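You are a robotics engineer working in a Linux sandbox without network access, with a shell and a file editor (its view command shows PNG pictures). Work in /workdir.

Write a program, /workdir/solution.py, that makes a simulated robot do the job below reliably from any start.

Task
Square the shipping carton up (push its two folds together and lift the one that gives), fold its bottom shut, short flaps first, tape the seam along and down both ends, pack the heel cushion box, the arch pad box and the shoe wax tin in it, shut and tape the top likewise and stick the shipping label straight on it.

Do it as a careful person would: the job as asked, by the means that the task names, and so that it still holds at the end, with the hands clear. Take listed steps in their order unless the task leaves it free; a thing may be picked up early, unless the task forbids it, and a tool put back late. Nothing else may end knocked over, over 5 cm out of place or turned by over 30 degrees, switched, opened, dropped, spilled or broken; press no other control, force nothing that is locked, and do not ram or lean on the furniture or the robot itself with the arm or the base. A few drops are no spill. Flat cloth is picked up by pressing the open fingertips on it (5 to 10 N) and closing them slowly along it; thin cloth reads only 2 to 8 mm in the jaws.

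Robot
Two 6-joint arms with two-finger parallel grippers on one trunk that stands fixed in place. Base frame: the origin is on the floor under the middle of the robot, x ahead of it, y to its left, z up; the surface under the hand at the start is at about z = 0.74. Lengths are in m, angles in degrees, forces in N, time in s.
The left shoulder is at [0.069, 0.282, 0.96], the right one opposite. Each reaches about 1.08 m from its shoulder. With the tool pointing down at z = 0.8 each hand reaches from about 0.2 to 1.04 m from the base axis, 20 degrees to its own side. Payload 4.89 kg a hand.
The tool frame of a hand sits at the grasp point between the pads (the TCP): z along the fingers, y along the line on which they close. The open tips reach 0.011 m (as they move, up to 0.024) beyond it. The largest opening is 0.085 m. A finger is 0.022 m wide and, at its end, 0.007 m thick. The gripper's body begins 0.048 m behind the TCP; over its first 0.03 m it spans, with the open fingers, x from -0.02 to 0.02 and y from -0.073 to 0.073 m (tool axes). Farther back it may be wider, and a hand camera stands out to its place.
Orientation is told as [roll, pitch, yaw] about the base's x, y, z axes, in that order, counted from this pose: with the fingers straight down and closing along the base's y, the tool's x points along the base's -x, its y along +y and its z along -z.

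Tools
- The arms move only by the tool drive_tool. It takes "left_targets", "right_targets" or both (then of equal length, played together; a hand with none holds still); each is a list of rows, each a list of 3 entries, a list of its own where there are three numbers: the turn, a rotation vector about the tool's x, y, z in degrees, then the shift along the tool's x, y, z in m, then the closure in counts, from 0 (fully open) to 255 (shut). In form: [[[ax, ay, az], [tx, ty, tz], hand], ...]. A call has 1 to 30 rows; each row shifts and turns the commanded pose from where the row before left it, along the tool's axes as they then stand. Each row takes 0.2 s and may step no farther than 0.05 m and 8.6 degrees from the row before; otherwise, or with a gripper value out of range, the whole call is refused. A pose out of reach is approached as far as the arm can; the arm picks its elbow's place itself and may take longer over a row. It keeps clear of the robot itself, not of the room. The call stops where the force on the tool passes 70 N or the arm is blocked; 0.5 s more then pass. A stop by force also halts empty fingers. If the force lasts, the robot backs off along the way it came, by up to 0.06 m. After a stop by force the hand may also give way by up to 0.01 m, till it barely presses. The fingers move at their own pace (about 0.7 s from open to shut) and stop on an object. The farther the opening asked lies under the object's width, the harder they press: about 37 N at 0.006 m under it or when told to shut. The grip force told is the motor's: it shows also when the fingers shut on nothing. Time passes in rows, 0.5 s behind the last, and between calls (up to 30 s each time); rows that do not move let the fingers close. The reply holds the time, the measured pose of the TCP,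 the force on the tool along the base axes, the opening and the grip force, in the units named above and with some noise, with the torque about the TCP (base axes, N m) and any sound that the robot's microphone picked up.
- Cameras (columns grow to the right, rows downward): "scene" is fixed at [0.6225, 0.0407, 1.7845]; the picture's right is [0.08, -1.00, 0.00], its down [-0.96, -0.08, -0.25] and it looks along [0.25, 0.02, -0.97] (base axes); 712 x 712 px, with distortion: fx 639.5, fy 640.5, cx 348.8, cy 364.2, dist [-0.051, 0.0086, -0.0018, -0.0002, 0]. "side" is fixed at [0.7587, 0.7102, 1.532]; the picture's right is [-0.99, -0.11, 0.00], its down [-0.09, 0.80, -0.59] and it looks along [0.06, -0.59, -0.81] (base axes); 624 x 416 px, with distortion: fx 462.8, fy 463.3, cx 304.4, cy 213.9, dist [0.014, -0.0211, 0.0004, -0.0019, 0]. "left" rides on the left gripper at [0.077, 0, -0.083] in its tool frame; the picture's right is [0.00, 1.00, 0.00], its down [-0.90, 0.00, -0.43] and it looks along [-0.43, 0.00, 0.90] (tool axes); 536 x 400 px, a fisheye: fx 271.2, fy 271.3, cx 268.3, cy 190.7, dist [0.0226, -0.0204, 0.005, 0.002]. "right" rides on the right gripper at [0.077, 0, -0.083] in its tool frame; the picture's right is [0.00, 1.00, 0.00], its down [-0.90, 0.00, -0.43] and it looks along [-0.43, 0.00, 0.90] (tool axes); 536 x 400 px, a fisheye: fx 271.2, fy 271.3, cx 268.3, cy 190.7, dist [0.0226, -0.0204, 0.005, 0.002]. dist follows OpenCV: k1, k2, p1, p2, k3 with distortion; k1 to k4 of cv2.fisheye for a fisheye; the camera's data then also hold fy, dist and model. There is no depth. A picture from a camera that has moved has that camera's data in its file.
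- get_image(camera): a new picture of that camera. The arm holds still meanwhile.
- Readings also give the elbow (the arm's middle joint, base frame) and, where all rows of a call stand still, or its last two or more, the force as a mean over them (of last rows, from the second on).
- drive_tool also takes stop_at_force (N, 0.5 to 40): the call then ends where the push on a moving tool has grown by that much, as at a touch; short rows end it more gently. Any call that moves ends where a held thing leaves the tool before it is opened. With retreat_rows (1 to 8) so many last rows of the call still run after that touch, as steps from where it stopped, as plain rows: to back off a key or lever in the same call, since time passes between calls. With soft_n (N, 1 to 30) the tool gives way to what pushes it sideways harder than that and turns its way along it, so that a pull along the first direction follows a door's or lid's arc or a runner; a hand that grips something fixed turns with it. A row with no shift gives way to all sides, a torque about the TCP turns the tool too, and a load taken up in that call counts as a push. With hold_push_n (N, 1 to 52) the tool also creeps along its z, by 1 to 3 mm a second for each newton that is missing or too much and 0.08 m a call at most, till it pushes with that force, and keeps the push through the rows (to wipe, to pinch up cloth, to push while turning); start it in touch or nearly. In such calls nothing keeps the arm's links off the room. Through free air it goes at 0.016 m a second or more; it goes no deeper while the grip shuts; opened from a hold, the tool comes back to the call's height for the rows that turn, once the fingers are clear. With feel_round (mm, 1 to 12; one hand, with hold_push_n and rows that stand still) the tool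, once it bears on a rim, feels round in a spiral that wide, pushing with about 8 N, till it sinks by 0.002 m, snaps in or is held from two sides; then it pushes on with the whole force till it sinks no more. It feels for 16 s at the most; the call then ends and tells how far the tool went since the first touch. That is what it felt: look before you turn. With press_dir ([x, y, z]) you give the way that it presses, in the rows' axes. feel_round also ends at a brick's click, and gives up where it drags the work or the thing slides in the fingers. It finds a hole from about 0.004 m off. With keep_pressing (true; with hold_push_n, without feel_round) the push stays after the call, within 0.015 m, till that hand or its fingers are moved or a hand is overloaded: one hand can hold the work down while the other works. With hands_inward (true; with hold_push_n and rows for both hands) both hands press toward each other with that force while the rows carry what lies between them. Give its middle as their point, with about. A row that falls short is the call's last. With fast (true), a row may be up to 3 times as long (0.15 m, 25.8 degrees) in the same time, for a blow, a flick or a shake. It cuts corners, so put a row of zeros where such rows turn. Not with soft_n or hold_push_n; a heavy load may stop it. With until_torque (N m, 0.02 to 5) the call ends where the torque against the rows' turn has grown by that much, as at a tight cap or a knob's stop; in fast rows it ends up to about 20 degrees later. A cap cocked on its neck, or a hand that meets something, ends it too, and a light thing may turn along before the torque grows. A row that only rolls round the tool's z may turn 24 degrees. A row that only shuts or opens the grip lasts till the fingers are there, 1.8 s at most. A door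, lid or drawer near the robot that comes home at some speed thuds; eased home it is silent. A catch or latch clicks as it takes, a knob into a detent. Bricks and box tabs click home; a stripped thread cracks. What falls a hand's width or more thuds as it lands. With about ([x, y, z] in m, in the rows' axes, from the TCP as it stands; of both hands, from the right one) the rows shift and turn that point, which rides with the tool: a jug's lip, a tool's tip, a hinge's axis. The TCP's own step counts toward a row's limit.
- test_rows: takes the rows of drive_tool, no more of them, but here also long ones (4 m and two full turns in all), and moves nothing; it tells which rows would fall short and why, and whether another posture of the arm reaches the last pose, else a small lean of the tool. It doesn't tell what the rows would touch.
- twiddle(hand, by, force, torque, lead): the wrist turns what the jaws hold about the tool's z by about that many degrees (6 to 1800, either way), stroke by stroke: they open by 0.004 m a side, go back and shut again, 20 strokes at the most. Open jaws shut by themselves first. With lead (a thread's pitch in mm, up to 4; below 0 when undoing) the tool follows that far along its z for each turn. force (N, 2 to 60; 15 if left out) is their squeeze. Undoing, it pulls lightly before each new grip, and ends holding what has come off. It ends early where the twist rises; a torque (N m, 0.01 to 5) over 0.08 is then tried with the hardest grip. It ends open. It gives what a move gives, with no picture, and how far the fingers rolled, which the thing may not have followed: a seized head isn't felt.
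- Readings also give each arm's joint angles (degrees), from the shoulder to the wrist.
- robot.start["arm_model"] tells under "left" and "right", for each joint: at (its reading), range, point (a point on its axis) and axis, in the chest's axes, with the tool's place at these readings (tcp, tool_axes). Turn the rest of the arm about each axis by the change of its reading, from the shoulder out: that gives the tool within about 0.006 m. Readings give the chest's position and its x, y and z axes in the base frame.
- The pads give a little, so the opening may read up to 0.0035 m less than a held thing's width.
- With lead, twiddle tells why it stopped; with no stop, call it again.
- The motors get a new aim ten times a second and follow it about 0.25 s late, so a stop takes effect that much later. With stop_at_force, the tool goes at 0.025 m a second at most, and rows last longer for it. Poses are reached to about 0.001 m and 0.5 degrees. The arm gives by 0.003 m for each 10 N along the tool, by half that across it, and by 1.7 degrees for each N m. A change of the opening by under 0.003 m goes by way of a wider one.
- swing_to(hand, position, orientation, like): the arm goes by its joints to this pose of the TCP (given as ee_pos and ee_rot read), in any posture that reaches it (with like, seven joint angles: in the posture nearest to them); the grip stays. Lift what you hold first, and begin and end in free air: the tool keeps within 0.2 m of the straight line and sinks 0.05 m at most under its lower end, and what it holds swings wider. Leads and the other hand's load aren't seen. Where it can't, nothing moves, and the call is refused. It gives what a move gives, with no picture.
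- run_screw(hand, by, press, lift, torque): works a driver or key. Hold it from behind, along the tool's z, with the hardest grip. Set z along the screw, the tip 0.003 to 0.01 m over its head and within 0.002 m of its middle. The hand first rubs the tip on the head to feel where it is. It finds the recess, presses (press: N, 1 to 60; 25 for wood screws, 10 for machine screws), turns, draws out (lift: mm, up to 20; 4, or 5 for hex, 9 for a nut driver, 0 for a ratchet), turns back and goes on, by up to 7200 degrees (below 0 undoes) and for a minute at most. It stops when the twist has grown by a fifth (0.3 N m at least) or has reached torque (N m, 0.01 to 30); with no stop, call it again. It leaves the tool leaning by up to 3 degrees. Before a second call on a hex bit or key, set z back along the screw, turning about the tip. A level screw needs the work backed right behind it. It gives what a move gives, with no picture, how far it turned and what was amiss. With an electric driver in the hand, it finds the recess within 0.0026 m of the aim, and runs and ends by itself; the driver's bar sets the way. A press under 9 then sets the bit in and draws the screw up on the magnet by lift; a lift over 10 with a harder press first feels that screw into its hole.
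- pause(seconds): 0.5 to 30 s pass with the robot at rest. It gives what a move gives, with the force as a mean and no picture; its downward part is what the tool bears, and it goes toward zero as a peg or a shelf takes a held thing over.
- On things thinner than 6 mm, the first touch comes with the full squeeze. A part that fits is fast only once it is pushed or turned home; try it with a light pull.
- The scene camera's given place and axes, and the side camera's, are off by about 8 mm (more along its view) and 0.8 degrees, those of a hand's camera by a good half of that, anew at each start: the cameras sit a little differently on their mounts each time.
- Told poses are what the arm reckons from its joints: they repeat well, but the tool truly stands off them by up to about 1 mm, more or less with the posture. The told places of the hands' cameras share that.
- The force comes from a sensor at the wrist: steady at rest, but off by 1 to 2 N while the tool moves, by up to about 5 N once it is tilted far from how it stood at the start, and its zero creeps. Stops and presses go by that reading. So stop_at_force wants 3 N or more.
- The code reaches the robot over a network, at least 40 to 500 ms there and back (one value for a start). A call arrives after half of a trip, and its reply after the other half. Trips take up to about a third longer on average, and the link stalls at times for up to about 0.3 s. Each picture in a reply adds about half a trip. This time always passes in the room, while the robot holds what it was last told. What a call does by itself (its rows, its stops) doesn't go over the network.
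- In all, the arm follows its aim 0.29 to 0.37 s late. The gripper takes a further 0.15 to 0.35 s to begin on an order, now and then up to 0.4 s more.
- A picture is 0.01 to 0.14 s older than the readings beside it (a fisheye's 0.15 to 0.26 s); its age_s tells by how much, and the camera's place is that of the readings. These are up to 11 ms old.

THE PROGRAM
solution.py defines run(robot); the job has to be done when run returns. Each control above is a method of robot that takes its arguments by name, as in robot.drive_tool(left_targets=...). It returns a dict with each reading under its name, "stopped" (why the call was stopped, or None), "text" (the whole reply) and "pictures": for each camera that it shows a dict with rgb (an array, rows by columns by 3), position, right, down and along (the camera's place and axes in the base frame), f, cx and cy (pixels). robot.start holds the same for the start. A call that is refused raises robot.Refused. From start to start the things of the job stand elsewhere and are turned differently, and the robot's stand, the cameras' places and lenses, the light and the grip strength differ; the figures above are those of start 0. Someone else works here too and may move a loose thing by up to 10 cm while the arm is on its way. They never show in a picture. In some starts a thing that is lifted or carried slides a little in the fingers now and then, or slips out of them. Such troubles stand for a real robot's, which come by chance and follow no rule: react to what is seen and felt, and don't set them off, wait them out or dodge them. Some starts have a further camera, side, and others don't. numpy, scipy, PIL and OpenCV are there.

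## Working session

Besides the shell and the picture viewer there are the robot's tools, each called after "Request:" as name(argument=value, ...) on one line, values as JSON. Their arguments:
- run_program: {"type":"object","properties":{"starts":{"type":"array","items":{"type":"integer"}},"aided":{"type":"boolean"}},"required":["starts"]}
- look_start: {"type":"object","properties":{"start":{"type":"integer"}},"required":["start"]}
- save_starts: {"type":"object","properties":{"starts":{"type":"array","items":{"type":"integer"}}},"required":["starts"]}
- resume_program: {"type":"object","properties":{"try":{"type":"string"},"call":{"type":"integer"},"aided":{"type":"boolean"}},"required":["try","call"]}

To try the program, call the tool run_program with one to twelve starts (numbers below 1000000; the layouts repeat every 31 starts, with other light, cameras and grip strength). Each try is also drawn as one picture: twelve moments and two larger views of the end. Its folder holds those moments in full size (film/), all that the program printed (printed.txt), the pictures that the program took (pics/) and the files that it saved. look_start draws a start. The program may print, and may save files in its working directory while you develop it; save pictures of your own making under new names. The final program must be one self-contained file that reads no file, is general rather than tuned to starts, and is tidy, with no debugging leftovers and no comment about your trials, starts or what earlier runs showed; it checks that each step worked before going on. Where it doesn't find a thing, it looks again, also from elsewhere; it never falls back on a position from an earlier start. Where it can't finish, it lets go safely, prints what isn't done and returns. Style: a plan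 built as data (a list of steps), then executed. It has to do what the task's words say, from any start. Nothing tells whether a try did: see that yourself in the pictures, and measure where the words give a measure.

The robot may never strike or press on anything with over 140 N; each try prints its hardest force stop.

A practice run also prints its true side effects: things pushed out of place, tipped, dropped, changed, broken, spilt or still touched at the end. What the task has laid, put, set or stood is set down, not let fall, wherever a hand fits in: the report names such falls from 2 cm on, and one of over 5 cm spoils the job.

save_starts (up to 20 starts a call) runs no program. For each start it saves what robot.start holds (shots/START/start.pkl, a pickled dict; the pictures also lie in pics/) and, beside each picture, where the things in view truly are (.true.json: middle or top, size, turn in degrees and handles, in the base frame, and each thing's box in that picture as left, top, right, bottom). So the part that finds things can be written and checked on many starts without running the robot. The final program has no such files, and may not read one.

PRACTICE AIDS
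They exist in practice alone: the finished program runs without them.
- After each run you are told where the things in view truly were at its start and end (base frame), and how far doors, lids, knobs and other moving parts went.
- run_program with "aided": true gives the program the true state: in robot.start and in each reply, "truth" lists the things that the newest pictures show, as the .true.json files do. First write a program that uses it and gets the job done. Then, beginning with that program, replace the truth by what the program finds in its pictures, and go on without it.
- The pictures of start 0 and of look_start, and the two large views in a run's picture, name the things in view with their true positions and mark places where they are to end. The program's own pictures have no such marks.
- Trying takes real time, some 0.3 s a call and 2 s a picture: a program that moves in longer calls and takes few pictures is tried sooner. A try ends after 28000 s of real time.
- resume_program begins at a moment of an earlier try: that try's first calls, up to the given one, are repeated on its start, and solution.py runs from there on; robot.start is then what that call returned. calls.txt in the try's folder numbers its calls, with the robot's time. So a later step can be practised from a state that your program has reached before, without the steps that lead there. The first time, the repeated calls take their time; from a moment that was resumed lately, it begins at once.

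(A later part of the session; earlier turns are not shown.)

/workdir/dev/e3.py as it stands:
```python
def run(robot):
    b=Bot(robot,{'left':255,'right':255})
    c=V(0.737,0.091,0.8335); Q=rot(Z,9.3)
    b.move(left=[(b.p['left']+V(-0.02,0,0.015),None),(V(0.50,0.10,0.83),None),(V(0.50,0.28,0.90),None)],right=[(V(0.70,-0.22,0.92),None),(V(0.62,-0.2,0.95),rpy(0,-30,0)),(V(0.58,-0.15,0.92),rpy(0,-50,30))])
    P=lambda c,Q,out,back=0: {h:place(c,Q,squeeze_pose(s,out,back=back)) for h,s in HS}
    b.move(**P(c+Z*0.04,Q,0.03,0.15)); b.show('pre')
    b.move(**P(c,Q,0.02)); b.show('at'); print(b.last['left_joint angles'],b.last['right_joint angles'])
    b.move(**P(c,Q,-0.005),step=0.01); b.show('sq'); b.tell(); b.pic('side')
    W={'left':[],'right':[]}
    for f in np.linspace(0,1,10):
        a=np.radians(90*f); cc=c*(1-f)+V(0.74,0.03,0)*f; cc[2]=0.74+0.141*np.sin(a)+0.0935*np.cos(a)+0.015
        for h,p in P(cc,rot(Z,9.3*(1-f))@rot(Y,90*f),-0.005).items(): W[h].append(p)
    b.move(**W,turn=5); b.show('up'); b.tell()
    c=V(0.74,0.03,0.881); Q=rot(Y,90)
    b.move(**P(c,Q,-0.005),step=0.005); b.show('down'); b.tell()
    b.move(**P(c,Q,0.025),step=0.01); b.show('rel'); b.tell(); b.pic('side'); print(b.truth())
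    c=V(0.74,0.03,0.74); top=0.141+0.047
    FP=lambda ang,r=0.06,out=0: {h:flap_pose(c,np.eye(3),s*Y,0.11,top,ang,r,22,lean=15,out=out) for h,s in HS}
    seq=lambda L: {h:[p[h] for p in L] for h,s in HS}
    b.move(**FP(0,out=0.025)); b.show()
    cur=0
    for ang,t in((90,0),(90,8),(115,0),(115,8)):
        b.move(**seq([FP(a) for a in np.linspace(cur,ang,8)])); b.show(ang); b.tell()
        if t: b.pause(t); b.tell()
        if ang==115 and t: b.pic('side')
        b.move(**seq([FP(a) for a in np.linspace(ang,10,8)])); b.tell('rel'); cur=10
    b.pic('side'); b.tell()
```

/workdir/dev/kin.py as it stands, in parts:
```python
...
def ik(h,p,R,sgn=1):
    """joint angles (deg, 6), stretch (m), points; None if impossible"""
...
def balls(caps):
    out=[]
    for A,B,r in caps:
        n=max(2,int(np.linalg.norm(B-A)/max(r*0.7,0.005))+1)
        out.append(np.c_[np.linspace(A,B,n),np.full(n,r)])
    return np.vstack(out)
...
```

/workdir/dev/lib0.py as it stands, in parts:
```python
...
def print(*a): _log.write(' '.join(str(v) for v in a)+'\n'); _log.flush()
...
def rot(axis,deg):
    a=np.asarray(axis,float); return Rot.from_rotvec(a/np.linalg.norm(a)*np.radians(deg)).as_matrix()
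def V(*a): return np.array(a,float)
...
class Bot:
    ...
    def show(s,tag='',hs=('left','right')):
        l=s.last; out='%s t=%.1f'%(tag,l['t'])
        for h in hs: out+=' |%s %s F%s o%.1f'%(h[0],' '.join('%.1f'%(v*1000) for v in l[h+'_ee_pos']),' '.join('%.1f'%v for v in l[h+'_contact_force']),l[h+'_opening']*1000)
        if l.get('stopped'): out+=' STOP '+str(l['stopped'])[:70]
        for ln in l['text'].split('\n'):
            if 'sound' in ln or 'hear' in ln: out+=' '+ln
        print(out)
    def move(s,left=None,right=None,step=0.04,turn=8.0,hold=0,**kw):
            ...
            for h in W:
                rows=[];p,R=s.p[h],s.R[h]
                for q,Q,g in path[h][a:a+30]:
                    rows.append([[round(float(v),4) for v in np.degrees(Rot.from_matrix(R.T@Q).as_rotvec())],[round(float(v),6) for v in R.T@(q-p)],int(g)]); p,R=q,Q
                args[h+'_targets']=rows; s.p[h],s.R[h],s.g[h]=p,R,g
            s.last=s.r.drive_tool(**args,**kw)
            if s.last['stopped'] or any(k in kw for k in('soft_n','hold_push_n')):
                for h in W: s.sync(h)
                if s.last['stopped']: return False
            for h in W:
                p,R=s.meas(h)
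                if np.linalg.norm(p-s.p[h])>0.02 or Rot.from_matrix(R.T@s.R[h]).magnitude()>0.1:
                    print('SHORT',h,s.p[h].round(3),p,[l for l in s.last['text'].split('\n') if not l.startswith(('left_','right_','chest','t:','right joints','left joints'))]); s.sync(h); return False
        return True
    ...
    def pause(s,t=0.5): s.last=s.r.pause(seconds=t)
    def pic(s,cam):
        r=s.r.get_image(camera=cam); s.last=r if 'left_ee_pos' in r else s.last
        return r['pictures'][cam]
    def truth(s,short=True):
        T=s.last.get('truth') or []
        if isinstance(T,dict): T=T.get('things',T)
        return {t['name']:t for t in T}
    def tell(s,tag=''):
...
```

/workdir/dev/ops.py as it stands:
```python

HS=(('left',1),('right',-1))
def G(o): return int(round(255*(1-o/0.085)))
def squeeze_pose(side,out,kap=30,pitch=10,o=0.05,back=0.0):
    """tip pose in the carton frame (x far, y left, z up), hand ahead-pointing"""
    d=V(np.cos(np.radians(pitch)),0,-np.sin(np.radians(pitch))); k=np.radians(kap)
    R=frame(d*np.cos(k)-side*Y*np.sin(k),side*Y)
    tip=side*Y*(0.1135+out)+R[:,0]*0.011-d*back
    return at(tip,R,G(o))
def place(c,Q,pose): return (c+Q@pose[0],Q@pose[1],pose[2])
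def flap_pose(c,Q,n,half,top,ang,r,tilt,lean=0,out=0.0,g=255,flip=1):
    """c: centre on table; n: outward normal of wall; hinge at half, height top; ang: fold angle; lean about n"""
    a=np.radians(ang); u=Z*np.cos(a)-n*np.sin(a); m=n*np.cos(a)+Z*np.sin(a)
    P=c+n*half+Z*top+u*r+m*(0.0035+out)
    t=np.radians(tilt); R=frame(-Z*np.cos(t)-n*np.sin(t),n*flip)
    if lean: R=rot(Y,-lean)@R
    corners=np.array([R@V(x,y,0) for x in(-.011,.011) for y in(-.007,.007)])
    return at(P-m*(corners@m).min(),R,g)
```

```bash
cd /workdir; cat tools/b.sh tools/last.sh tools/grid.py tools/cam.py tools/env.py; cat dev/e2.py; cat runs/010_start2/calls.txt | tail -30
```

```text
#!/bin/bash
cat /workdir/dev/lib0.py /workdir/dev/kin.py "$@" > /workdir/solution.py; python3 -m py_compile /workdir/solution.py && echo built
#!/bin/bash
# last.sh cols scale [pattern]
d=$(ls -d /workdir/runs/*/ | tail -1); echo $d; cat $d/log.txt | cut -c1-260; tail -5 $d/printed.txt | cut -c1-200
python3 /workdir/tools/grid.py a ${1:-3} ${2:-0.8} $(ls $d/pics/*${3}*.png | grep -v /000_)
import sys, cv2, numpy as np, glob
# usage: grid.py out cols scale [crop=x0,y0,x1,y1] files...
out=sys.argv[1]; cols=int(sys.argv[2]); sc=float(sys.argv[3]); a=sys.argv[4:]; crop=None
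ims=[]
for f in a:
    if f.startswith('crop='):
        crop=[int(v) for v in f[5:].split(',')] if f[5:] else None; continue
    im=cv2.imread(f)
    if crop: im=im[crop[1]:crop[3],crop[0]:crop[2]]
    im=cv2.resize(im,None,fx=sc,fy=sc,interpolation=cv2.INTER_CUBIC if sc>1 else cv2.INTER_AREA)
    cv2.putText(im,f.split('/')[-1][:-4],(3,14),0,0.5,(0,255,255),1); ims.append(im)
rows=[]
for i in range(0,len(ims),cols):
    r=ims[i:i+cols]; h=max(m.shape[0] for m in r)
    rows.append(np.hstack([np.pad(m,((0,h-m.shape[0]),(0,0),(0,0))) for m in r]))
w=max(r.shape[1] for r in rows)
cv2.imwrite('/workdir/v/'+out+'.png',np.vstack([np.pad(r,((0,0),(0,w-r.shape[1]),(0,0))) for r in rows]))
import numpy as np, cv2, json
class Cam:
    def __init__(s,d):
        if isinstance(d,str):
            f=d; d=json.load(open(f[:-4]+'.json')); d['rgb']=cv2.imread(f)[...,::-1].copy()
        s.d=d; s.rgb=d['rgb']; s.p=np.array(d['position'],float); s.R=np.array([d['right'],d['down'],d['along']],float)
        s.K=np.array([[d['f'],0,d['cx']],[0,d.get('fy',d['f']),d['cy']],[0,0,1.]]); s.D=np.array(d.get('dist',[0,0,0,0,0]),float); s.fish=d.get('model')=='fisheye'
    def proj(s,P):
        P=np.asarray(P,float); q=(P-s.p)@s.R.T; x,y,z=q[...,0],q[...,1],q[...,2]; k=s.D
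        if s.fish:
            r=np.hypot(x,y)+1e-12; t=np.arctan2(r,z); td=t*(1+k[0]*t**2+k[1]*t**4+k[2]*t**6+k[3]*t**8); u,v=x/r*td,y/r*td
        else:
            x,y=x/z,y/z; r2=x*x+y*y; f=1+k[0]*r2+k[1]*r2**2+k[4]*r2**3
            u=x*f+2*k[2]*x*y+k[3]*(r2+2*x*x); v=y*f+k[2]*(r2+2*y*y)+2*k[3]*x*y
        return np.stack([u*s.K[0,0]+s.K[0,2],v*s.K[1,1]+s.K[1,2]],-1)
    def ray(s,uv):
        uv=np.asarray(uv,float).reshape(-1,1,2)
        n=(cv2.fisheye.undistortPoints(uv,s.K,s.D) if s.fish else cv2.undistortPoints(uv,s.K,s.D)).reshape(-1,2)
        d=np.c_[n,np.ones(len(n))]@s.R; return d/np.linalg.norm(d,axis=1,keepdims=True)
    def onz(s,uv,z):
        d=s.ray(uv); return s.p+d*((z-s.p[2])/d[:,2])[:,None]
    def ortho(s,z,x0,x1,y0,y1,res):
        xs=np.arange(x1,x0,-res); ys=np.arange(y1,y0,-res); G=np.stack(np.meshgrid(xs,ys,indexing='ij')+(np.full((len(xs),len(ys)),z),),-1)
        uv=s.proj(G).astype(np.float32); return cv2.remap(s.rgb,uv[...,0],uv[...,1],cv2.INTER_CUBIC)
def tri(obs):
    A=np.zeros((3,3)); b=np.zeros(3)
    for c,uv in obs:
        d=c.ray(uv)[0]; M=np.eye(3)-np.outer(d,d); A+=M; b+=M@c.p
    P=np.linalg.solve(A,b); return P,[np.round(c.proj(P)-uv,1).tolist() for c,uv in obs]
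import os,builtins
_d=os.getcwd(); os.chdir('/tmp')
exec(open('/workdir/dev/lib0.py').read()); exec(open('/workdir/dev/kin.py').read())
os.chdir(_d); print=builtins.print
np.set_printoptions(precision=4,suppress=True,linewidth=200)
def run(robot):
    b=Bot(robot,{'left':100,'right':100})
    RR=lambda a,p=0: rot(X,a)@rot(Y,p)@rpy(0,0,-90)
    B=V(0.725,-0.050,0.743)
    def pose(th,r=0.16):
        t=np.radians(th); u=V(0,-np.cos(t),np.sin(t)); n=V(0,-np.sin(t),-np.cos(t)); R=RR(0,-15)
        if th<90: tip=B+u*0.18-Y*0.014-Z*(0.18-r)
        else: tip=B+u*r+n*0.003-Y*0.011
        return at(tip,R,255)
    RL=rpy(0,-55,0)
    b.move(left=[at(V(0.55,0.2,0.85),RL),at(V(0.56,0.07,0.79),RL),at(V(0.618,0.07,0.765),RL)],right=[at(V(0.725,-0.235,0.93),RR(0,-15)),at(V(0.725,-0.235,0.82),RR(0,-15))]); b.show()
    b.move(left=(b.p['left']-Z*0.02,None),stop_at_force=4); b.show('pin')
    b.move(left=(b.p['left']-Z*0.004,None)); b.show('pin'); b.tell()
    cur=32
    for top in (90,110,130,145,160):
        b.move(right=[pose(t) for t in list(range(cur,top,10))+[top]],step=0.04,hold=2); b.show(top); b.tell()
        if top in(90,145): b.pic('side')
        b.move(right=[pose(t) for t in list(range(top-10,35,-10))+[32]],step=0.04,hold=2); b.show('rel'); b.tell()
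    b.pause(10); b.tell(); b.pic('side')
24 34.4 s drive_tool
25 36.0 s drive_tool
26 38.7 s drive_tool
27 41.4 s pause
28 44.1 s drive_tool
29 45.9 s drive_tool
30 48.6 s drive_tool
31 51.2 s pause
32 53.9 s drive_tool
33 55.8 s drive_tool
34 56.0 s get_image
35 58.7 s drive_tool
36 61.3 s pause
37 66.0 s drive_tool
38 67.7 s drive_tool
39 68.7 s drive_tool
40 71.4 s drive_tool
41 71.6 s get_image
42 74.1 s drive_tool
43 77.2 s drive_tool
44 80.1 s drive_tool
45 83.5 s drive_tool
46 86.8 s drive_tool
47 90.7 s drive_tool
48 90.9 s get_image
49 94.6 s drive_tool
50 98.3 s drive_tool
51 102.2 s drive_tool
52 112.9 s pause
53 113.0 s get_image
```

```bash
cd /workdir; sed -i 's/0.03,0.15))/0.03,0.10))/' dev/e3.py; tools/b.sh dev/ops.py dev/e3.py; ls runs/010_start2/pics; ls start0/pics
```

```text
built
055_side.json
055_side.png
065_side.json
065_side.png
072_side.json
072_side.png
000_left.json
000_left.png
000_right.json
000_right.png
000_scene.json
000_scene.png
000_side.json
000_side.png
```

View /workdir/shots/2/pics/000_scene.png

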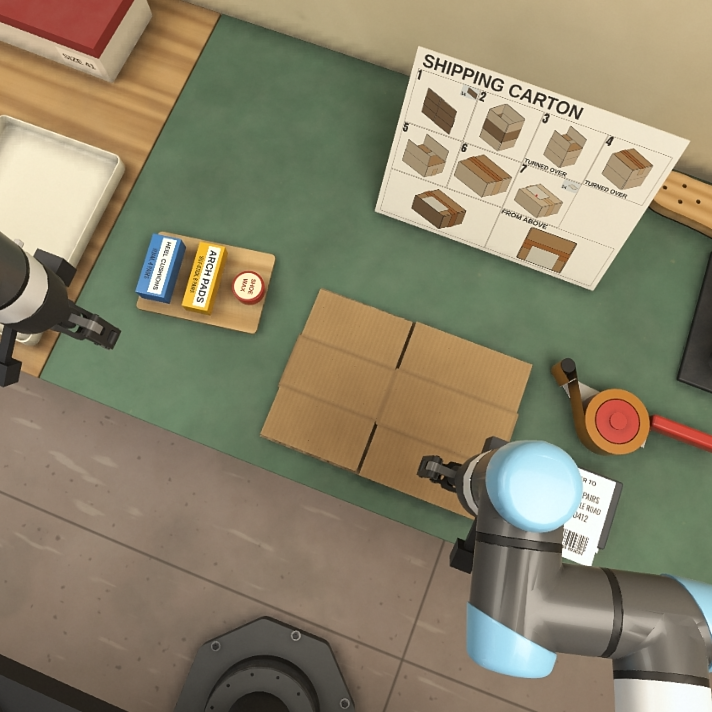

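Request:
resume_program(try="010_start2", call=52, aided=true)

```text
start 2: the program ran to its end; ended at 173 s after 22 calls; force stops 1, the hardest at 91 N; side effects: none; picture: runs/011_start2/film.png
truly, at the start (base frame, m): shipping carton middle [0.788, 0.07, 0.742], turned -90.0 degrees; heel cushion box middle [0.853, 0.449, 0.767], turned -171.0 degrees; shipping carton inside top [0.743, 0.07, 0.833], turned -90.0 degrees; arch pad box middle [0.865, 0.37, 0.764], turned -171.0 degrees; shoe wax tin middle [0.877, 0.292, 0.761], turned -171.0 degrees; shipping label middle [0.709, -0.34, 0.815], turned -90.0 degrees; shipping carton back bottom flap middle [0.692, -0.11, 0.752], turned to 0.0 degrees (shut 90.0, open 0.0); shipping carton right bottom flap middle [0.696, -0.13, 0.745], turned to -0.0 degrees (shut 90.0, open 0.0); shipping carton back wall middle [0.788, -0.11, 0.752], turned to 178.0 degrees (shut 90.0, open 0.0); shipping carton right wall middle [0.788, -0.13, 0.745], turned to 2.0 degrees (shut 90.0, open 0.0); label feeder middle [0.723, -0.34, 0.777], turned -90.0 degrees; shipping carton back top flap middle [0.884, -0.11, 0.752], turned to 0.0 degrees (shut 90.0, open 0.0); shipping carton right top flap middle [0.88, -0.13, 0.745], turned to -0.0 degrees (shut 90.0, open 0.0); shipping carton front bottom flap middle [0.692, 0.07, 0.742], turned to 0.0 degrees (shut 90.0, open 0.0); shipping carton left bottom flap middle [0.696, 0.09, 0.749], turned to 0.0 degrees (shut 90.0, open 0.0); shipping carton left wall middle [0.788, 0.09, 0.749], turned to 2.0 degrees (shut 90.0, open 0.0)
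truly, at the end (base frame, m): shipping carton middle [0.702, 0.061, 0.742], turned -86.0 degrees; heel cushion box middle [0.853, 0.449, 0.767], turned -171.0 degrees; shipping carton inside top [0.658, 0.058, 0.833], turned -86.0 degrees; arch pad box middle [0.865, 0.37, 0.764], turned -171.0 degrees; shoe wax tin middle [0.877, 0.292, 0.761], turned -171.0 degrees; shipping label middle [0.709, -0.34, 0.815], turned -90.0 degrees; shipping carton back wall middle [0.706, 0.005, 0.917], turned to 108.1 degrees (shut 90.0, open 0.0); shipping carton back top flap middle [0.802, 0.011, 0.917], turned to 0.0 degrees (shut 90.0, open 0.0); shipping carton back bottom flap middle [0.61, -0.001, 0.916], turned to 0.2 degrees (shut 90.0, open 0.0); shipping carton right wall middle [0.711, -0.079, 0.829], turned to 71.9 degrees (shut 90.0, open 0.0); shipping carton left wall middle [0.697, 0.145, 0.83], turned to 71.9 degrees (shut 90.0, open 0.0); shipping carton left top flap middle [0.789, 0.15, 0.83], turned to -0.0 degrees (shut 90.0, open 0.0); shipping carton right top flap middle [0.803, -0.072, 0.829], turned to 0.8 degrees (shut 90.0, open 0.0); shipping carton right bottom flap middle [0.619, -0.084, 0.828], turned to -0.0 degrees (shut 90.0, open 0.0); shipping carton left bottom flap middle [0.605, 0.139, 0.83], turned to -0.0 degrees (shut 90.0, open 0.0); shipping carton front top flap middle [0.799, 0.067, 0.743], turned to 1.1 degrees (shut 90.0, open 0.0)
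truly, parts that move: shipping carton back bottom flap turns from 90 (shut) to 0 (open) degrees: 0 at the start, 0 to 0.2 on the way, 0.2 at the end; shipping carton right bottom flap turns from 90 (shut) to 0 (open) degrees: -0 at the start, -0 to -0 on the way, -0 at the end; shipping carton back wall turns from 90 (shut) to 0 (open) degrees: 178 at the start, 44.9 to 178 on the way, 108.1 at the end; shipping carton right wall turns from 90 (shut) to 0 (open) degrees: 2 at the start, 2 to 135.1 on the way, 71.9 at the end; shipping carton back top flap turns from 90 (shut) to 0 (open) degrees: 0 at the start, 0 to 0 on the way, 0 at the end; shipping carton right top flap turns from 90 (shut) to 0 (open) degrees: -0 at the start, -0 to 0.8 on the way, 0.8 at the end; shipping carton front bottom flap turns from 90 (shut) to 0 (open) degrees: 0 at the start, 0 to 0.1 on the way, 0 at the end; shipping carton left bottom flap turns from 90 (shut) to 0 (open) degrees: 0 at the start, 0 to 0 on the way, -0 at the end
```

```bash
cd /workdir; tools/last.sh 2 1.0
```

```text
/workdir/runs/011_start2/
pre t=121.2 |l 603.2 234.0 892.0 F3.0 -3.2 3.6 o49.7 |r 654.3 -88.0 893.1 F-1.2 1.1 -1.6 o50.5
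at t=123.5 |l 686.4 239.1 843.1 F3.3 -3.5 2.8 o49.7 |r 722.9 -65.2 851.6 F-0.6 1.6 -1.9 o50.5 STOP stopped in row 3 (right hand): the arm was blocked (forearm on somethi
[-5.6, 60.0, 0.0, 119.0, 259.2, 63.6, -88.9] [7.7, 61.0, 0.0, 102.3, 242.7, 58.0, -90.6]
sq t=125.7 |l 694.1 229.6 840.3 F3.0 -2.9 2.9 o49.7 |r 722.4 -57.1 852.8 F-1.4 1.2 -1.8 o50.5 STOP stopped in row 4 (right hand): the arm was blocked (forearm on somethi
  T  bw=94 carton[0.736, 0.098, 0.742] y-81.0 t0 ftf=1 lw=86 rw=86
up t=127.1 |l 700.2 221.2 847.1 F2.8 -2.6 2.6 o49.7 |r 735.8 -47.9 851.1 F-1.0 0.4 -2.2 o50.5 STOP stopped in row 3 (right hand): the arm was blocked (forearm on somethi
  T  bw=90 carton[0.738, 0.087, 0.742] y-81.0 t0 lw=90 rw=90
down t=131.6 |l 741.1 162.4 893.7 F-2.3 12.0 1.5 o50.0 |r 742.6 -103.2 894.5 F0.7 -12.4 -0.3 o50.8
  T  bw=107 carton[0.694, 0.055, 0.796] y-86.0 t26 ftf=5 lw=73 rtf=1 rw=73
rel t=133.1 |l 742.0 189.0 891.4 F-0.1 -1.0 2.1 o49.7 |r 741.6 -127.4 892.7 F-1.2 0.2 0.3 o50.5
  T  bw=107 carton[0.702, 0.058, 0.742] y-87.0 t0 ftf=1 lw=73 rtf=1 rw=73
{'shipping carton': {'name': 'shipping carton', 'centre': [0.702, 0.058, 0.742], 'size': [0.22, 0.101, 0.004], 'yaw': -87.0, 'tilt': 0, 'foot_top_z': [0.74, 0.743]}, 'heel cushion box': {'name': 'heel cushion box', 'centre': [0.853, 0.449, 0.767], 'size': [0.1
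 t=135.0 |l 733.6 188.4 1008.3 F-0.4 -1.8 2.5 o0.0 |r 733.8 -127.1 1008.7 F-0.6 0.9 -1.3 o0.0
90 t=137.4 |l 734.5 90.0 957.2 F-0.3 -1.4 2.1 o0.0 |r 734.2 -28.3 958.1 F-2.0 0.3 0.1 o0.0
  T  bw=107 carton[0.702, 0.058, 0.742] y-87.0 t0 ftf=1 lw=73 rtf=1 rw=73
  T rel bw=107 carton[0.702, 0.058, 0.742] y-87.0 t0 ftf=1 lw=73 rtf=1 rw=73
90 t=142.4 |l 734.3 89.0 957.7 F0.2 -1.7 2.6 o0.0 |r 734.3 -28.2 958.5 F-0.3 -0.5 -0.7 o0.0
  T  bw=107 carton[0.702, 0.058, 0.742] y-87.0 t0 ftf=1 lw=73 rtf=1 rw=73
  T  bw=107 carton[0.702, 0.058, 0.742] y-87.0 t0 ftf=1 lw=73 rtf=1 rw=73
  T rel bw=107 carton[0.702, 0.058, 0.742] y-87.0 t0 ftf=1 lw=73 rtf=1 rw=73
115 t=156.0 |l 734.4 87.2 943.8 F1.1 -7.6 19.0 o0.0 |r 733.6 -29.9 944.0 F-3.3 -3.8 13.3 o0.0
  T  bw=108 carton[0.702, 0.058, 0.742] y-87.0 t0 ftf=1 lw=72 rtf=1 rw=72
  T rel bw=107 carton[0.702, 0.058, 0.742] y-87.0 t0 ftf=1 lw=73 rtf=1 rw=73
115 t=160.9 |l 734.3 86.8 943.6 F-0.5 -7.6 18.4 o0.0 |r 733.9 -30.3 943.7 F-2.8 -2.8 13.5 o0.0
  T  bw=108 carton[0.702, 0.059, 0.742] y-87.0 t0 ftf=1 lw=72 rtf=1 rw=72
  T  bw=109 carton[0.702, 0.061, 0.742] y-86.0 t0 ftf=1 lw=72 rtf=1 rw=72
  T rel bw=108 carton[0.702, 0.061, 0.742] y-86.0 t0 ftf=1 lw=72 rtf=1 rw=72
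  T  bw=108 carton[0.702, 0.061, 0.742] y-86.0 t0 ftf=1 lw=72 rtf=1 rw=72
```

View /workdir/v/a.png

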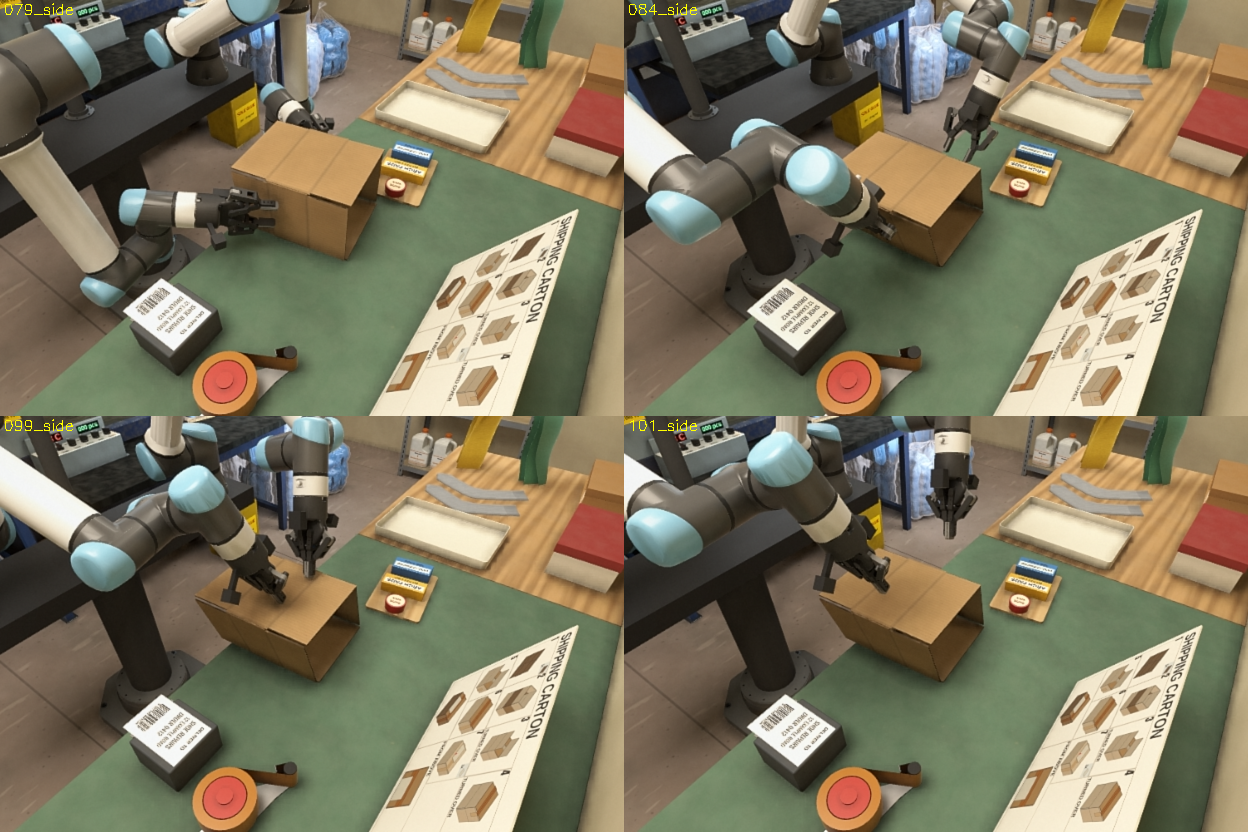

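```bash
cd /workdir; cat > /tmp/t.py <<'E'
exec(open('/workdir/tools/env.py').read())
exec(open('/workdir/dev/ops.py').read())
c=V(0.737,0.091,0.8335); Q=rot(Z,9.3)
p,R,g=place(c,Q,squeeze_pose(-1,0.02))
q,D,caps=ik('right',V(0.7229,-0.0652,0.8516),R)
print(q)
for A,B,r in caps: print(A,B,r)
E
python3 /tmp/t.py; ls runs/011_start2 runs/011_start2/film; cat runs/011_start2/printed.txt | head
```

```text
[  7.9359  61.1397 102.2192 243.2174  58.6569 -90.2773]
[ 0.0409 -0.2833  0.96  ] [ 0.4096 -0.2319  1.1651] 0.058
[ 0.4096 -0.2319  1.1651] [ 0.4314 -0.3884  1.1651] 0.058
[ 0.4277 -0.3617  1.1651] [ 0.5389 -0.3462  0.7896] 0.042
[ 0.5426 -0.3729  0.7896] [ 0.5213 -0.2204  0.7896] 0.042
[ 0.5178 -0.2209  0.7699] [ 0.5388 -0.218   0.888 ] 0.042
[ 0.5236 -0.2306  0.891 ] [ 0.6225 -0.1485  0.8715] 0.042
runs/011_start2:
calls.txt
film
film.png
log.txt
pics
printed.txt
solution.py

runs/011_start2/film:
00_59s.png
01_66s.png
02_77s.png
03_84s.png
04_91s.png
05_98s.png
06_121s.png
07_132s.png
08_140s.png
09_151s.png
10_170s.png
11_173s.png
```

```bash
cd /workdir; cat > /tmp/t.py <<'E'
exec(open('/workdir/tools/env.py').read())
exec(open('/workdir/dev/ops.py').read())
for cx,cy in((0.74,0.03),(0.80,0.1),(0.80,-0.05)):
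 for kap in(30,45,60):
  for p0 in(30,45,55):
    o=[]
    for h,s in HS:
        r=[]
        for f,z in((0,0.8335),(1,0.895),(0,0.881),(1,0.845),(1,0.80)):
            pose=place(V(cx,cy,z),rot(Y,90*f),squeeze_pose(s,0,kap,p0))
            q,D,caps=ik(h,*pose[:2]); B=balls(caps); 
            r.append((D,(B[:,2]-B[:,3]).min(),q[4],q[3]))
        r=np.array(r); o.append('%s D%.2f low %s q5 %.0f..%.0f q4 %.0f..%.0f'%(h[0],r[:,0].max(),r[:,1].round(3),r[:,2].min(),r[:,2].max(),r[:,3].min(),r[:,3].max()))
    print(cx,cy,kap,p0,' | '.join(o))
E
python3 /tmp/t.py
```

```text
0.74 0.03 30 30 l D0.73 low [0.798 0.902 0.846 0.902 0.868] q5 60..60 q4 74..223 | r D0.74 low [0.797 0.902 0.844 0.902 0.868] q5 58..66 q4 76..222
0.74 0.03 30 45 l D0.78 low [0.863 0.902 0.902 0.892 0.847] q5 60..60 q4 50..200 | r D0.79 low [0.86  0.902 0.902 0.892 0.847] q5 57..65 q4 50..200
0.74 0.03 30 55 l D0.82 low [0.895 0.902 0.902 0.876 0.831] q5 60..60 q4 25..183 | r D0.83 low [0.895 0.902 0.902 0.876 0.831] q5 57..64 q4 27..185
0.74 0.03 45 30 l D0.69 low [0.78  0.902 0.827 0.89  0.845] q5 40..47 q4 78..219 | r D0.70 low [0.776 0.902 0.823 0.89  0.845] q5 45..46 q4 82..221
0.74 0.03 45 45 l D0.74 low [0.839 0.902 0.886 0.874 0.829] q5 41..48 q4 58..197 | r D0.75 low [0.831 0.902 0.879 0.874 0.829] q5 45..46 q4 60..200
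0.74 0.03 45 55 l D0.77 low [0.873 0.902 0.902 0.86  0.815] q5 42..48 q4 44..181 | r D0.78 low [0.867 0.902 0.902 0.86  0.815] q5 44..46 q4 45..185
0.74 0.03 60 30 l D0.66 low [0.761 0.902 0.809 0.861 0.816] q5 23..34 q4 79..209 | r D0.66 low [0.752 0.902 0.799 0.861 0.816] q5 27..31 q4 86..215
0.74 0.03 60 45 l D0.70 low [0.815 0.9   0.862 0.85  0.805] q5 25..35 q4 62..187 | r D0.70 low [0.799 0.9   0.846 0.85  0.805] q5 28..32 q4 67..196
0.74 0.03 60 55 l D0.73 low [0.846 0.891 0.894 0.841 0.796] q5 26..36 q4 51..172 | r D0.73 low [0.83  0.891 0.877 0.841 0.796] q5 28..32 q4 54..182
0.8 0.1 30 30 l D0.78 low [0.801 0.902 0.849 0.902 0.868] q5 54..62 q4 63..215 | r D0.81 low [0.796 0.902 0.843 0.902 0.868] q5 56..72 q4 61..213
0.8 0.1 30 45 l D0.84 low [0.868 0.902 0.902 0.892 0.847] q5 55..63 q4 32..192 | r D0.86 low [0.858 0.902 0.902 0.892 0.847] q5 54..69 q4 38..193
0.8 0.1 30 55 l D0.87 low [0.895 0.902 0.902 0.876 0.831] q5 56..64 q4 24..175 | r D0.90 low [0.895 0.902 0.902 0.876 0.831] q5 54..67 q4 29..178
0.8 0.1 45 30 l D0.75 low [0.786 0.902 0.833 0.89  0.845] q5 35..50 q4 66..208 | r D0.77 low [0.773 0.902 0.821 0.89  0.845] q5 42..52 q4 76..213
0.8 0.1 45 45 l D0.80 low [0.848 0.902 0.896 0.874 0.829] q5 38..51 q4 41..185 | r D0.82 low [0.826 0.902 0.873 0.874 0.829] q5 41..50 q4 43..195
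0.8 0.1 45 55 l D0.83 low [0.873 0.902 0.902 0.86  0.815] q5 40..52 q4 23..169 | r D0.85 low [0.86  0.902 0.902 0.86  0.815] q5 41..49 q4 30..181
0.8 0.1 60 30 l D0.73 low [0.777 0.902 0.824 0.861 0.816] q5 19..37 q4 66..192 | r D0.72 low [0.746 0.902 0.793 0.861 0.816] q5 29..33 q4 87..210
0.8 0.1 60 45 l D0.77 low [0.836 0.9   0.883 0.85  0.805] q5 22..39 q4 48..168 | r D0.76 low [0.787 0.9   0.835 0.85  0.805] q5 28..33 q4 64..194
0.8 0.1 60 55 l D0.79 low [0.846 0.891 0.894 0.841 0.796] q5 25..39 q4 35..154 | r D0.79 low [0.815 0.891 0.862 0.841 0.796] q5 28..32 q4 47..182
0.8 -0.05 30 30 l D0.80 low [0.796 0.902 0.844 0.902 0.868] q5 57..67 q4 64..215 | r D0.78 low [0.799 0.902 0.847 0.902 0.868] q5 58..61 q4 64..216
0.8 -0.05 30 45 l D0.85 low [0.859 0.902 0.902 0.892 0.847] q5 56..66 q4 37..194 | r D0.84 low [0.865 0.902 0.902 0.892 0.847] q5 59..61 q4 33..193
0.8 -0.05 30 55 l D0.89 low [0.895 0.902 0.902 0.876 0.831] q5 56..64 q4 28..178 | r D0.87 low [0.895 0.902 0.902 0.876 0.831] q5 59..61 q4 25..177
0.8 -0.05 45 30 l D0.76 low [0.775 0.902 0.823 0.89  0.845] q5 44..47 q4 74..214 | r D0.75 low [0.781 0.902 0.829 0.89  0.845] q5 39..48 q4 69..211
0.8 -0.05 45 45 l D0.81 low [0.83  0.902 0.877 0.874 0.829] q5 44..47 q4 46..194 | r D0.80 low [0.841 0.902 0.888 0.874 0.829] q5 41..48 q4 44..189
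0.8 -0.05 45 55 l D0.84 low [0.865 0.902 0.902 0.86  0.815] q5 43..47 q4 28..180 | r D0.83 low [0.873 0.902 0.902 0.86  0.815] q5 42..49 q4 24..174
0.8 -0.05 60 30 l D0.72 low [0.749 0.902 0.797 0.861 0.816] q5 29..30 q4 81..209 | r D0.72 low [0.763 0.902 0.811 0.861 0.816] q5 22..35 q4 71..200
0.8 -0.05 60 45 l D0.76 low [0.794 0.9   0.842 0.85  0.805] q5 29..31 q4 60..191 | r D0.76 low [0.818 0.9   0.865 0.85  0.805] q5 24..36 q4 52..178
0.8 -0.05 60 55 l D0.79 low [0.825 0.891 0.872 0.841 0.796] q5 30..31 q4 44..178 | r D0.79 low [0.846 0.891 0.894 0.841 0.796] q5 26..36 q4 39..164
```

```bash
cd /workdir; python3 - <<'E'
s=open('dev/lib0.py').read()
s=s.replace("""                if s.last['stopped']: return False
""","""                if s.last['stopped']:
                    if 'stop_at_force' not in kw and s.strict: s.show('FAIL'); print(s.last['stopped']); s.tell(); s.pic('side'); raise RuntimeError('stopped')
                    return False
""").replace("    watch=(","    strict=True\n    watch=(")
open('dev/lib0.py','w').write(s)
E
cat > dev/e3.py <<'E'
def run(robot):
    b=Bot(robot,{'left':255,'right':255})
    c=V(0.737,0.091,0.8335); Q=rot(Z,9.3)
    P=lambda c,Q,out,back=0: {h:place(c,Q,squeeze_pose(s,out,45,45,back=back)) for h,s in HS}
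    b.move(left=[(b.p['left']+V(-0.02,0,0.015),None),(V(0.52,0.10,0.83),None),(V(0.52,0.28,0.95),None)],right=[(V(0.70,-0.20,0.92),None),(V(0.70,-0.2,0.98),None)])
    b.move(**P(c+Z*0.12,Q,0.05)); b.show('pre')
    b.move(**P(c,Q,0.025)); b.show('at'); print(b.last['left_joint angles'],b.last['right_joint angles'])
    b.move(**P(c,Q,-0.005),step=0.01); b.show('sq'); b.tell(); b.pic('side')
    W={'left':[],'right':[]}
    for f in np.linspace(0,1,10):
        a=np.radians(90*f); cc=c*(1-f)+V(0.74,0.03,0)*f; cc[2]=0.74+0.141*np.sin(a)+0.0935*np.cos(a)+0.015
        for h,p in P(cc,rot(Z,9.3*(1-f))@rot(Y,90*f),-0.005).items(): W[h].append(p)
    b.move(**W,turn=8); b.show('up'); b.tell()
    c=V(0.74,0.03,0.881); Q=rot(Y,90)
    b.move(**P(c,Q,-0.005),step=0.005); b.show('down'); b.tell()
    b.move(**P(c,Q,0.025),step=0.01); b.show('rel'); b.tell(); b.pic('side'); print(b.truth()['shipping carton'])
    b.move(**P(c+Z*0.08,rot(Y,45),0.05))
    c=V(0.74,0.03,0.74); top=0.141+0.047
    FP=lambda ang,r=0.06,out=0: {h:flap_pose(c,np.eye(3),s*Y,0.11,top,ang,r,22,lean=15,out=out) for h,s in HS}
    seq=lambda L: {h:[p[h] for p in L] for h,s in HS}
    b.move(**FP(0,out=0.025)); b.show()
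    cur=0
    for ang,t in((90,0),(90,8),(115,0),(115,8)):
        b.move(**seq([FP(a) for a in np.linspace(cur,ang,8)])); b.show(ang); b.tell()
        if t: b.pause(t); b.tell()
        if ang==115 and t: b.pic('side')
        b.move(**seq([FP(a) for a in np.linspace(ang,10,8)])); b.tell('rel'); cur=10
    b.pic('side'); b.tell()
E
tools/b.sh dev/ops.py dev/e3.py
```

```text
built
```

Request:
resume_program(try="010_start2", call=52, aided=true)

```text
start 2: the program ran to its end; ended at 168 s after 23 calls; force stops 0; side effects: none; picture: runs/012_start2/film.png
truly, at the start (base frame, m): shipping carton middle [0.788, 0.07, 0.742], turned -90.0 degrees; heel cushion box middle [0.853, 0.449, 0.767], turned -171.0 degrees; shipping carton inside top [0.743, 0.07, 0.833], turned -90.0 degrees; arch pad box middle [0.865, 0.37, 0.764], turned -171.0 degrees; shoe wax tin middle [0.877, 0.292, 0.761], turned -171.0 degrees; shipping label middle [0.709, -0.34, 0.815], turned -90.0 degrees; shipping carton back bottom flap middle [0.692, -0.11, 0.752], turned to 0.0 degrees (shut 90.0, open 0.0); shipping carton right bottom flap middle [0.696, -0.13, 0.745], turned to -0.0 degrees (shut 90.0, open 0.0); shipping carton back wall middle [0.788, -0.11, 0.752], turned to 178.0 degrees (shut 90.0, open 0.0); shipping carton right wall middle [0.788, -0.13, 0.745], turned to 2.0 degrees (shut 90.0, open 0.0); label feeder middle [0.723, -0.34, 0.777], turned -90.0 degrees; shipping carton back top flap middle [0.884, -0.11, 0.752], turned to 0.0 degrees (shut 90.0, open 0.0); shipping carton right top flap middle [0.88, -0.13, 0.745], turned to -0.0 degrees (shut 90.0, open 0.0); shipping carton front bottom flap middle [0.692, 0.07, 0.742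], turned to 0.0 degrees (shut 90.0, open 0.0); shipping carton left bottom flap middle [0.696, 0.09, 0.749], turned to 0.0 degrees (shut 90.0, open 0.0); shipping carton left wall middle [0.788, 0.09, 0.749], turned to 2.0 degrees (shut 90.0, open 0.0)
truly, at the end (base frame, m): shipping carton middle [0.736, 0.093, 0.742], turned -81.0 degrees; heel cushion box middle [0.853, 0.449, 0.767], turned -171.0 degrees; arch pad box middle [0.865, 0.37, 0.764], turned -171.0 degrees; shoe wax tin middle [0.877, 0.292, 0.761], turned -171.0 degrees; shipping label middle [0.709, -0.34, 0.815], turned -90.0 degrees; shipping carton back wall middle [0.751, 0.002, 0.9], turned to 120.7 degrees (shut 90.0, open 0.0); shipping carton left wall middle [0.725, 0.158, 0.822], turned to 59.3 degrees (shut 90.0, open 0.0); shipping carton back top flap middle [0.846, 0.018, 0.9], turned to -0.0 degrees (shut 90.0, open 0.0); shipping carton left top flap middle [0.816, 0.173, 0.822], turned to -0.0 degrees (shut 90.0, open 0.0); shipping carton back bottom flap middle [0.656, -0.013, 0.9], turned to -0.0 degrees (shut 90.0, open 0.0); shipping carton left bottom flap middle [0.634, 0.143, 0.822], turned to -0.0 degrees (shut 90.0, open 0.0); shipping carton right wall middle [0.761, -0.063, 0.82], turned to 59.3 degrees (shut 90.0, open 0.0); shipping carton front top flap middle [0.831, 0.109, 0.743], turned to 1.0 degrees (shut 90.0, open 0.0); shipping carton front bottom flap middle [0.641, 0.077, 0.742], turned to 0.0 degrees (shut 90.0, open 0.0); shipping carton right top flap middle [0.852, -0.047, 0.82], turned to -0.0 degrees (shut 90.0, open 0.0); shipping carton right bottom flap middle [0.67, -0.077, 0.82], turned to -0.0 degrees (shut 90.0, open 0.0)
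truly, parts that move: shipping carton back bottom flap turns from 90 (shut) to 0 (open) degrees: 0 at the start, 0 to 0 on the way, -0 at the end; shipping carton right bottom flap turns from 90 (shut) to 0 (open) degrees: -0 at the start, -0 to -0 on the way, -0 at the end; shipping carton back wall turns from 90 (shut) to 0 (open) degrees: 178 at the start, 94.5 to 178 on the way, 120.7 at the end; shipping carton right wall turns from 90 (shut) to 0 (open) degrees: 2 at the start, 2 to 85.5 on the way, 59.3 at the end; shipping carton back top flap turns from 90 (shut) to 0 (open) degrees: 0 at the start, 0 to 0 on the way, -0 at the end; shipping carton right top flap turns from 90 (shut) to 0 (open) degrees: -0 at the start, -0 to -0 on the way, -0 at the end; shipping carton front bottom flap turns from 90 (shut) to 0 (open) degrees: 0 at the start, 0 to 0 on the way, 0 at the end; shipping carton left bottom flap turns from 90 (shut) to 0 (open) degrees: 0 at the start, 0 to 0 on the way, -0 at the end
```

```bash
cd /workdir; tools/last.sh 2 1.0
```

```text
/workdir/runs/012_start2/
SHORT left [0.702 0.273 0.958] [0.6425 0.2752 0.9538] ['right hand out of reach, approached as far as the arm can: row 14 (row 14: joint 6 at its end (1 is at the shoulder); short by 0.006 m and 7.0 degrees)', 'stops so far: 1, the hardest at 91 N']
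pre t=119.8 |l 642.5 275.2 953.8 F1.9 -4.4 2.7 o49.7 |r 738.2 -135.8 966.2 F-2.2 0.1 -0.2 o50.5
SHORT right [ 0.758 -0.068  0.838] [ 0.7872 -0.1488  0.8549] ['stops so far: 1, the hardest at 91 N']
at t=121.5 |l 706.7 249.7 838.0 F1.3 -3.6 2.7 o49.7 |r 787.2 -148.8 854.9 F-0.6 0.1 -0.2 o50.5
[-13.2, 43.6, 0.0, 119.4, 204.9, 42.3, -94.2] [-1.4, 44.7, 0.0, 79.3, 122.8, 50.1, 174.0]
SHORT left [0.711 0.219 0.838] [0.707  0.2467 0.838 ] ['right hand out of reach, approached as far as the arm can: row 1 (row 1: joint 6 at its end (1 is at the shoulder); short by 0.007 m and 3.0 degrees)', 'stops so far: 1, the hardest at 91 N']
sq t=122.5 |l 707.0 246.7 838.0 F0.9 -3.5 3.4 o49.7 |r 785.5 -145.8 854.0 F-0.8 -0.4 -0.8 o50.5
  T  bw=94 carton[0.736, 0.098, 0.742] y-81.0 t0 ftf=1 lw=86 rw=86
SHORT left [0.745 0.161 0.901] [0.7126 0.2164 0.8652] ['right hand out of reach, approached as far as the arm can: row 2 (row 2: joint 6 at its end (1 is at the shoulder); short by 0.011 m and 5.0 degrees)', 'stops so far: 1, the hardest at 91 N']
up t=124.0 |l 712.6 216.4 865.2 F0.8 -3.4 3.1 o49.7 |r 776.7 -144.8 868.0 F-1.3 0.4 -1.2 o50.5
  T  bw=98 carton[0.736, 0.097, 0.742] y-81.0 t0 ftf=1 lw=82 rw=82
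SHORT right [ 0.745 -0.101  0.886] [ 0.7835 -0.1357  0.8702] ['stops so far: 1, the hardest at 91 N']
down t=127.7 |l 745.0 162.3 887.2 F0.4 5.6 3.8 o50.0 |r 783.5 -135.7 870.2 F-1.2 -4.2 -0.8 o50.8
  T  bw=121 carton[0.736, 0.093, 0.742] y-80.0 t0 ftf=1 lw=59 rw=59
SHORT left [0.745 0.191 0.886] [0.7449 0.1633 0.8873] ['right hand out of reach, approached as far as the arm can: row 1 (row 1: joint 6 at its end (1 is at the shoulder); short by 0.003 m and 8.0 degrees)', 'stops so far: 1, the hardest at 91 N']
rel t=128.8 |l 744.9 163.3 887.3 F0.6 2.4 4.1 o49.7 |r 783.2 -134.8 870.2 F-0.9 -2.5 -0.7 o50.8
  T  bw=121 carton[0.736, 0.093, 0.742] y-80.0 t0 ftf=1 lw=59 rw=59
{'name': 'shipping carton', 'centre': [0.736, 0.093, 0.742], 'size': [0.22, 0.101, 0.004], 'yaw': -80.0, 'tilt': 0, 'foot_top_z': [0.74, 0.743]}
SHORT right [ 0.74  -0.156  0.968] [ 0.7666 -0.217   0.871 ] ['stops so far: 1, the hardest at 91 N']
SHORT left [0.734 0.188 1.009] [0.7376 0.2043 0.9816] ['right hand out of reach, approached as far as the arm can: row 6 (row 6: joint 6 at its end (1 is at the shoulder); short by 0.008 m and 6.0 degrees)', 'stops so far: 1, the hardest at 91 N']
 t=133.2 |l 737.6 204.3 981.6 F0.3 -1.7 2.9 o0.0 |r 755.7 -188.4 917.6 F-2.1 0.8 -0.9 o0.0
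SHORT left [0.734 0.089 0.959] [0.7348 0.1329 1.0088] ['right hand out of reach, approached as far as the arm can: row 5 (row 5: joint 6 at its end (1 is at the shoulder); short by 0.016 m and 1.0 degrees)', 'stops so far: 1, the hardest at 91 N']
90 t=135.0 |l 734.8 132.9 1008.8 F-0.6 -1.3 2.5 o0.0 |r 720.7 -173.3 910.9 F-1.0 0.6 -1.4 o0.0
  T  bw=121 carton[0.736, 0.093, 0.742] y-81.0 t0 ftf=1 lw=59 rw=59
SHORT right [ 0.734 -0.091  1.011] [ 0.7511 -0.2339  0.9552] ['stops so far: 1, the hardest at 91 N']
  T rel bw=121 carton[0.736, 0.093, 0.742] y-81.0 t0 lw=59 rw=59
SHORT left [0.734 0.089 0.959] [0.7341 0.1521 1.0105] ['right hand out of reach, approached as far as the arm can: row 1 (row 1: joint 6 at its end (1 is at the shoulder); short by 0.005 m and 2.0 degrees)', 'stops so far: 1, the hardest at 91 N']
90 t=138.8 |l 734.1 152.1 1010.5 F-0.1 -2.4 2.1 o0.0 |r 749.5 -226.3 959.3 F-1.4 0.5 -0.8 o0.0
  T  bw=121 carton[0.736, 0.093, 0.742] y-81.0 t0 lw=59 rw=59
  T  bw=121 carton[0.736, 0.093, 0.742] y-81.0 t0 lw=59 rw=59
SHORT right [ 0.734 -0.091  1.011] [ 0.7789 -0.2882  1.0026] ['stops so far: 1, the hardest at 91 N']
  T rel bw=121 carton[0.736, 0.093, 0.742] y-81.0 t0 ftf=1 lw=59 rw=59
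SHORT left [0.734 0.089 0.936] [0.734  0.1508 1.0109] ['right hand out of reach, approached as far as the arm can: row 1 (row 1: joint 6 at its end (1 is at the shoulder); short by 0.008 m and 3.0 degrees)', 'stops so far: 1, the hardest at 91 N']
115 t=151.4 |l 734.0 150.8 1010.9 F-0.2 -1.7 1.9 o0.0 |r 775.6 -277.0 1003.9 F-1.4 1.2 -0.9 o0.0
  T  bw=121 carton[0.736, 0.093, 0.742] y-81.0 t0 ftf=1 lw=59 rw=59
SHORT right [ 0.734 -0.091  1.011] [ 0.7926 -0.3519  1.0622] ['stops so far: 1, the hardest at 91 N']
  T rel bw=121 carton[0.736, 0.093, 0.742] y-81.0 t0 ftf=1 lw=59 rw=59
SHORT left [0.734 0.089 0.936] [0.7349 0.152  1.0102] ['right hand out of reach, approached as far as the arm can: row 1 (row 1: joint 6 at its end (1 is at the shoulder); short by 0.008 m and 2.0 degrees)', 'stops so far: 1, the hardest at 91 N']
115 t=155.5 |l 734.9 152.0 1010.2 F-0.1 -1.9 1.5 o0.0 |r 788.6 -333.9 1058.8 F-1.4 0.3 -1.4 o0.0
  T  bw=121 carton[0.736, 0.093, 0.742] y-81.0 t0 ftf=1 lw=59 rw=59
  T  bw=121 carton[0.736, 0.093, 0.742] y-81.0 t0 ftf=1 lw=59 rw=59
SHORT right [ 0.734 -0.091  1.011] [ 0.8043 -0.4094  1.118 ] ['stops so far: 1, the hardest at 91 N']
  T rel bw=121 carton[0.736, 0.093, 0.742] y-81.0 t0 ftf=1 lw=59 rw=59
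  T  bw=121 carton[0.736, 0.093, 0.742] y-81.0 t0 ftf=1 lw=59 rw=59
```

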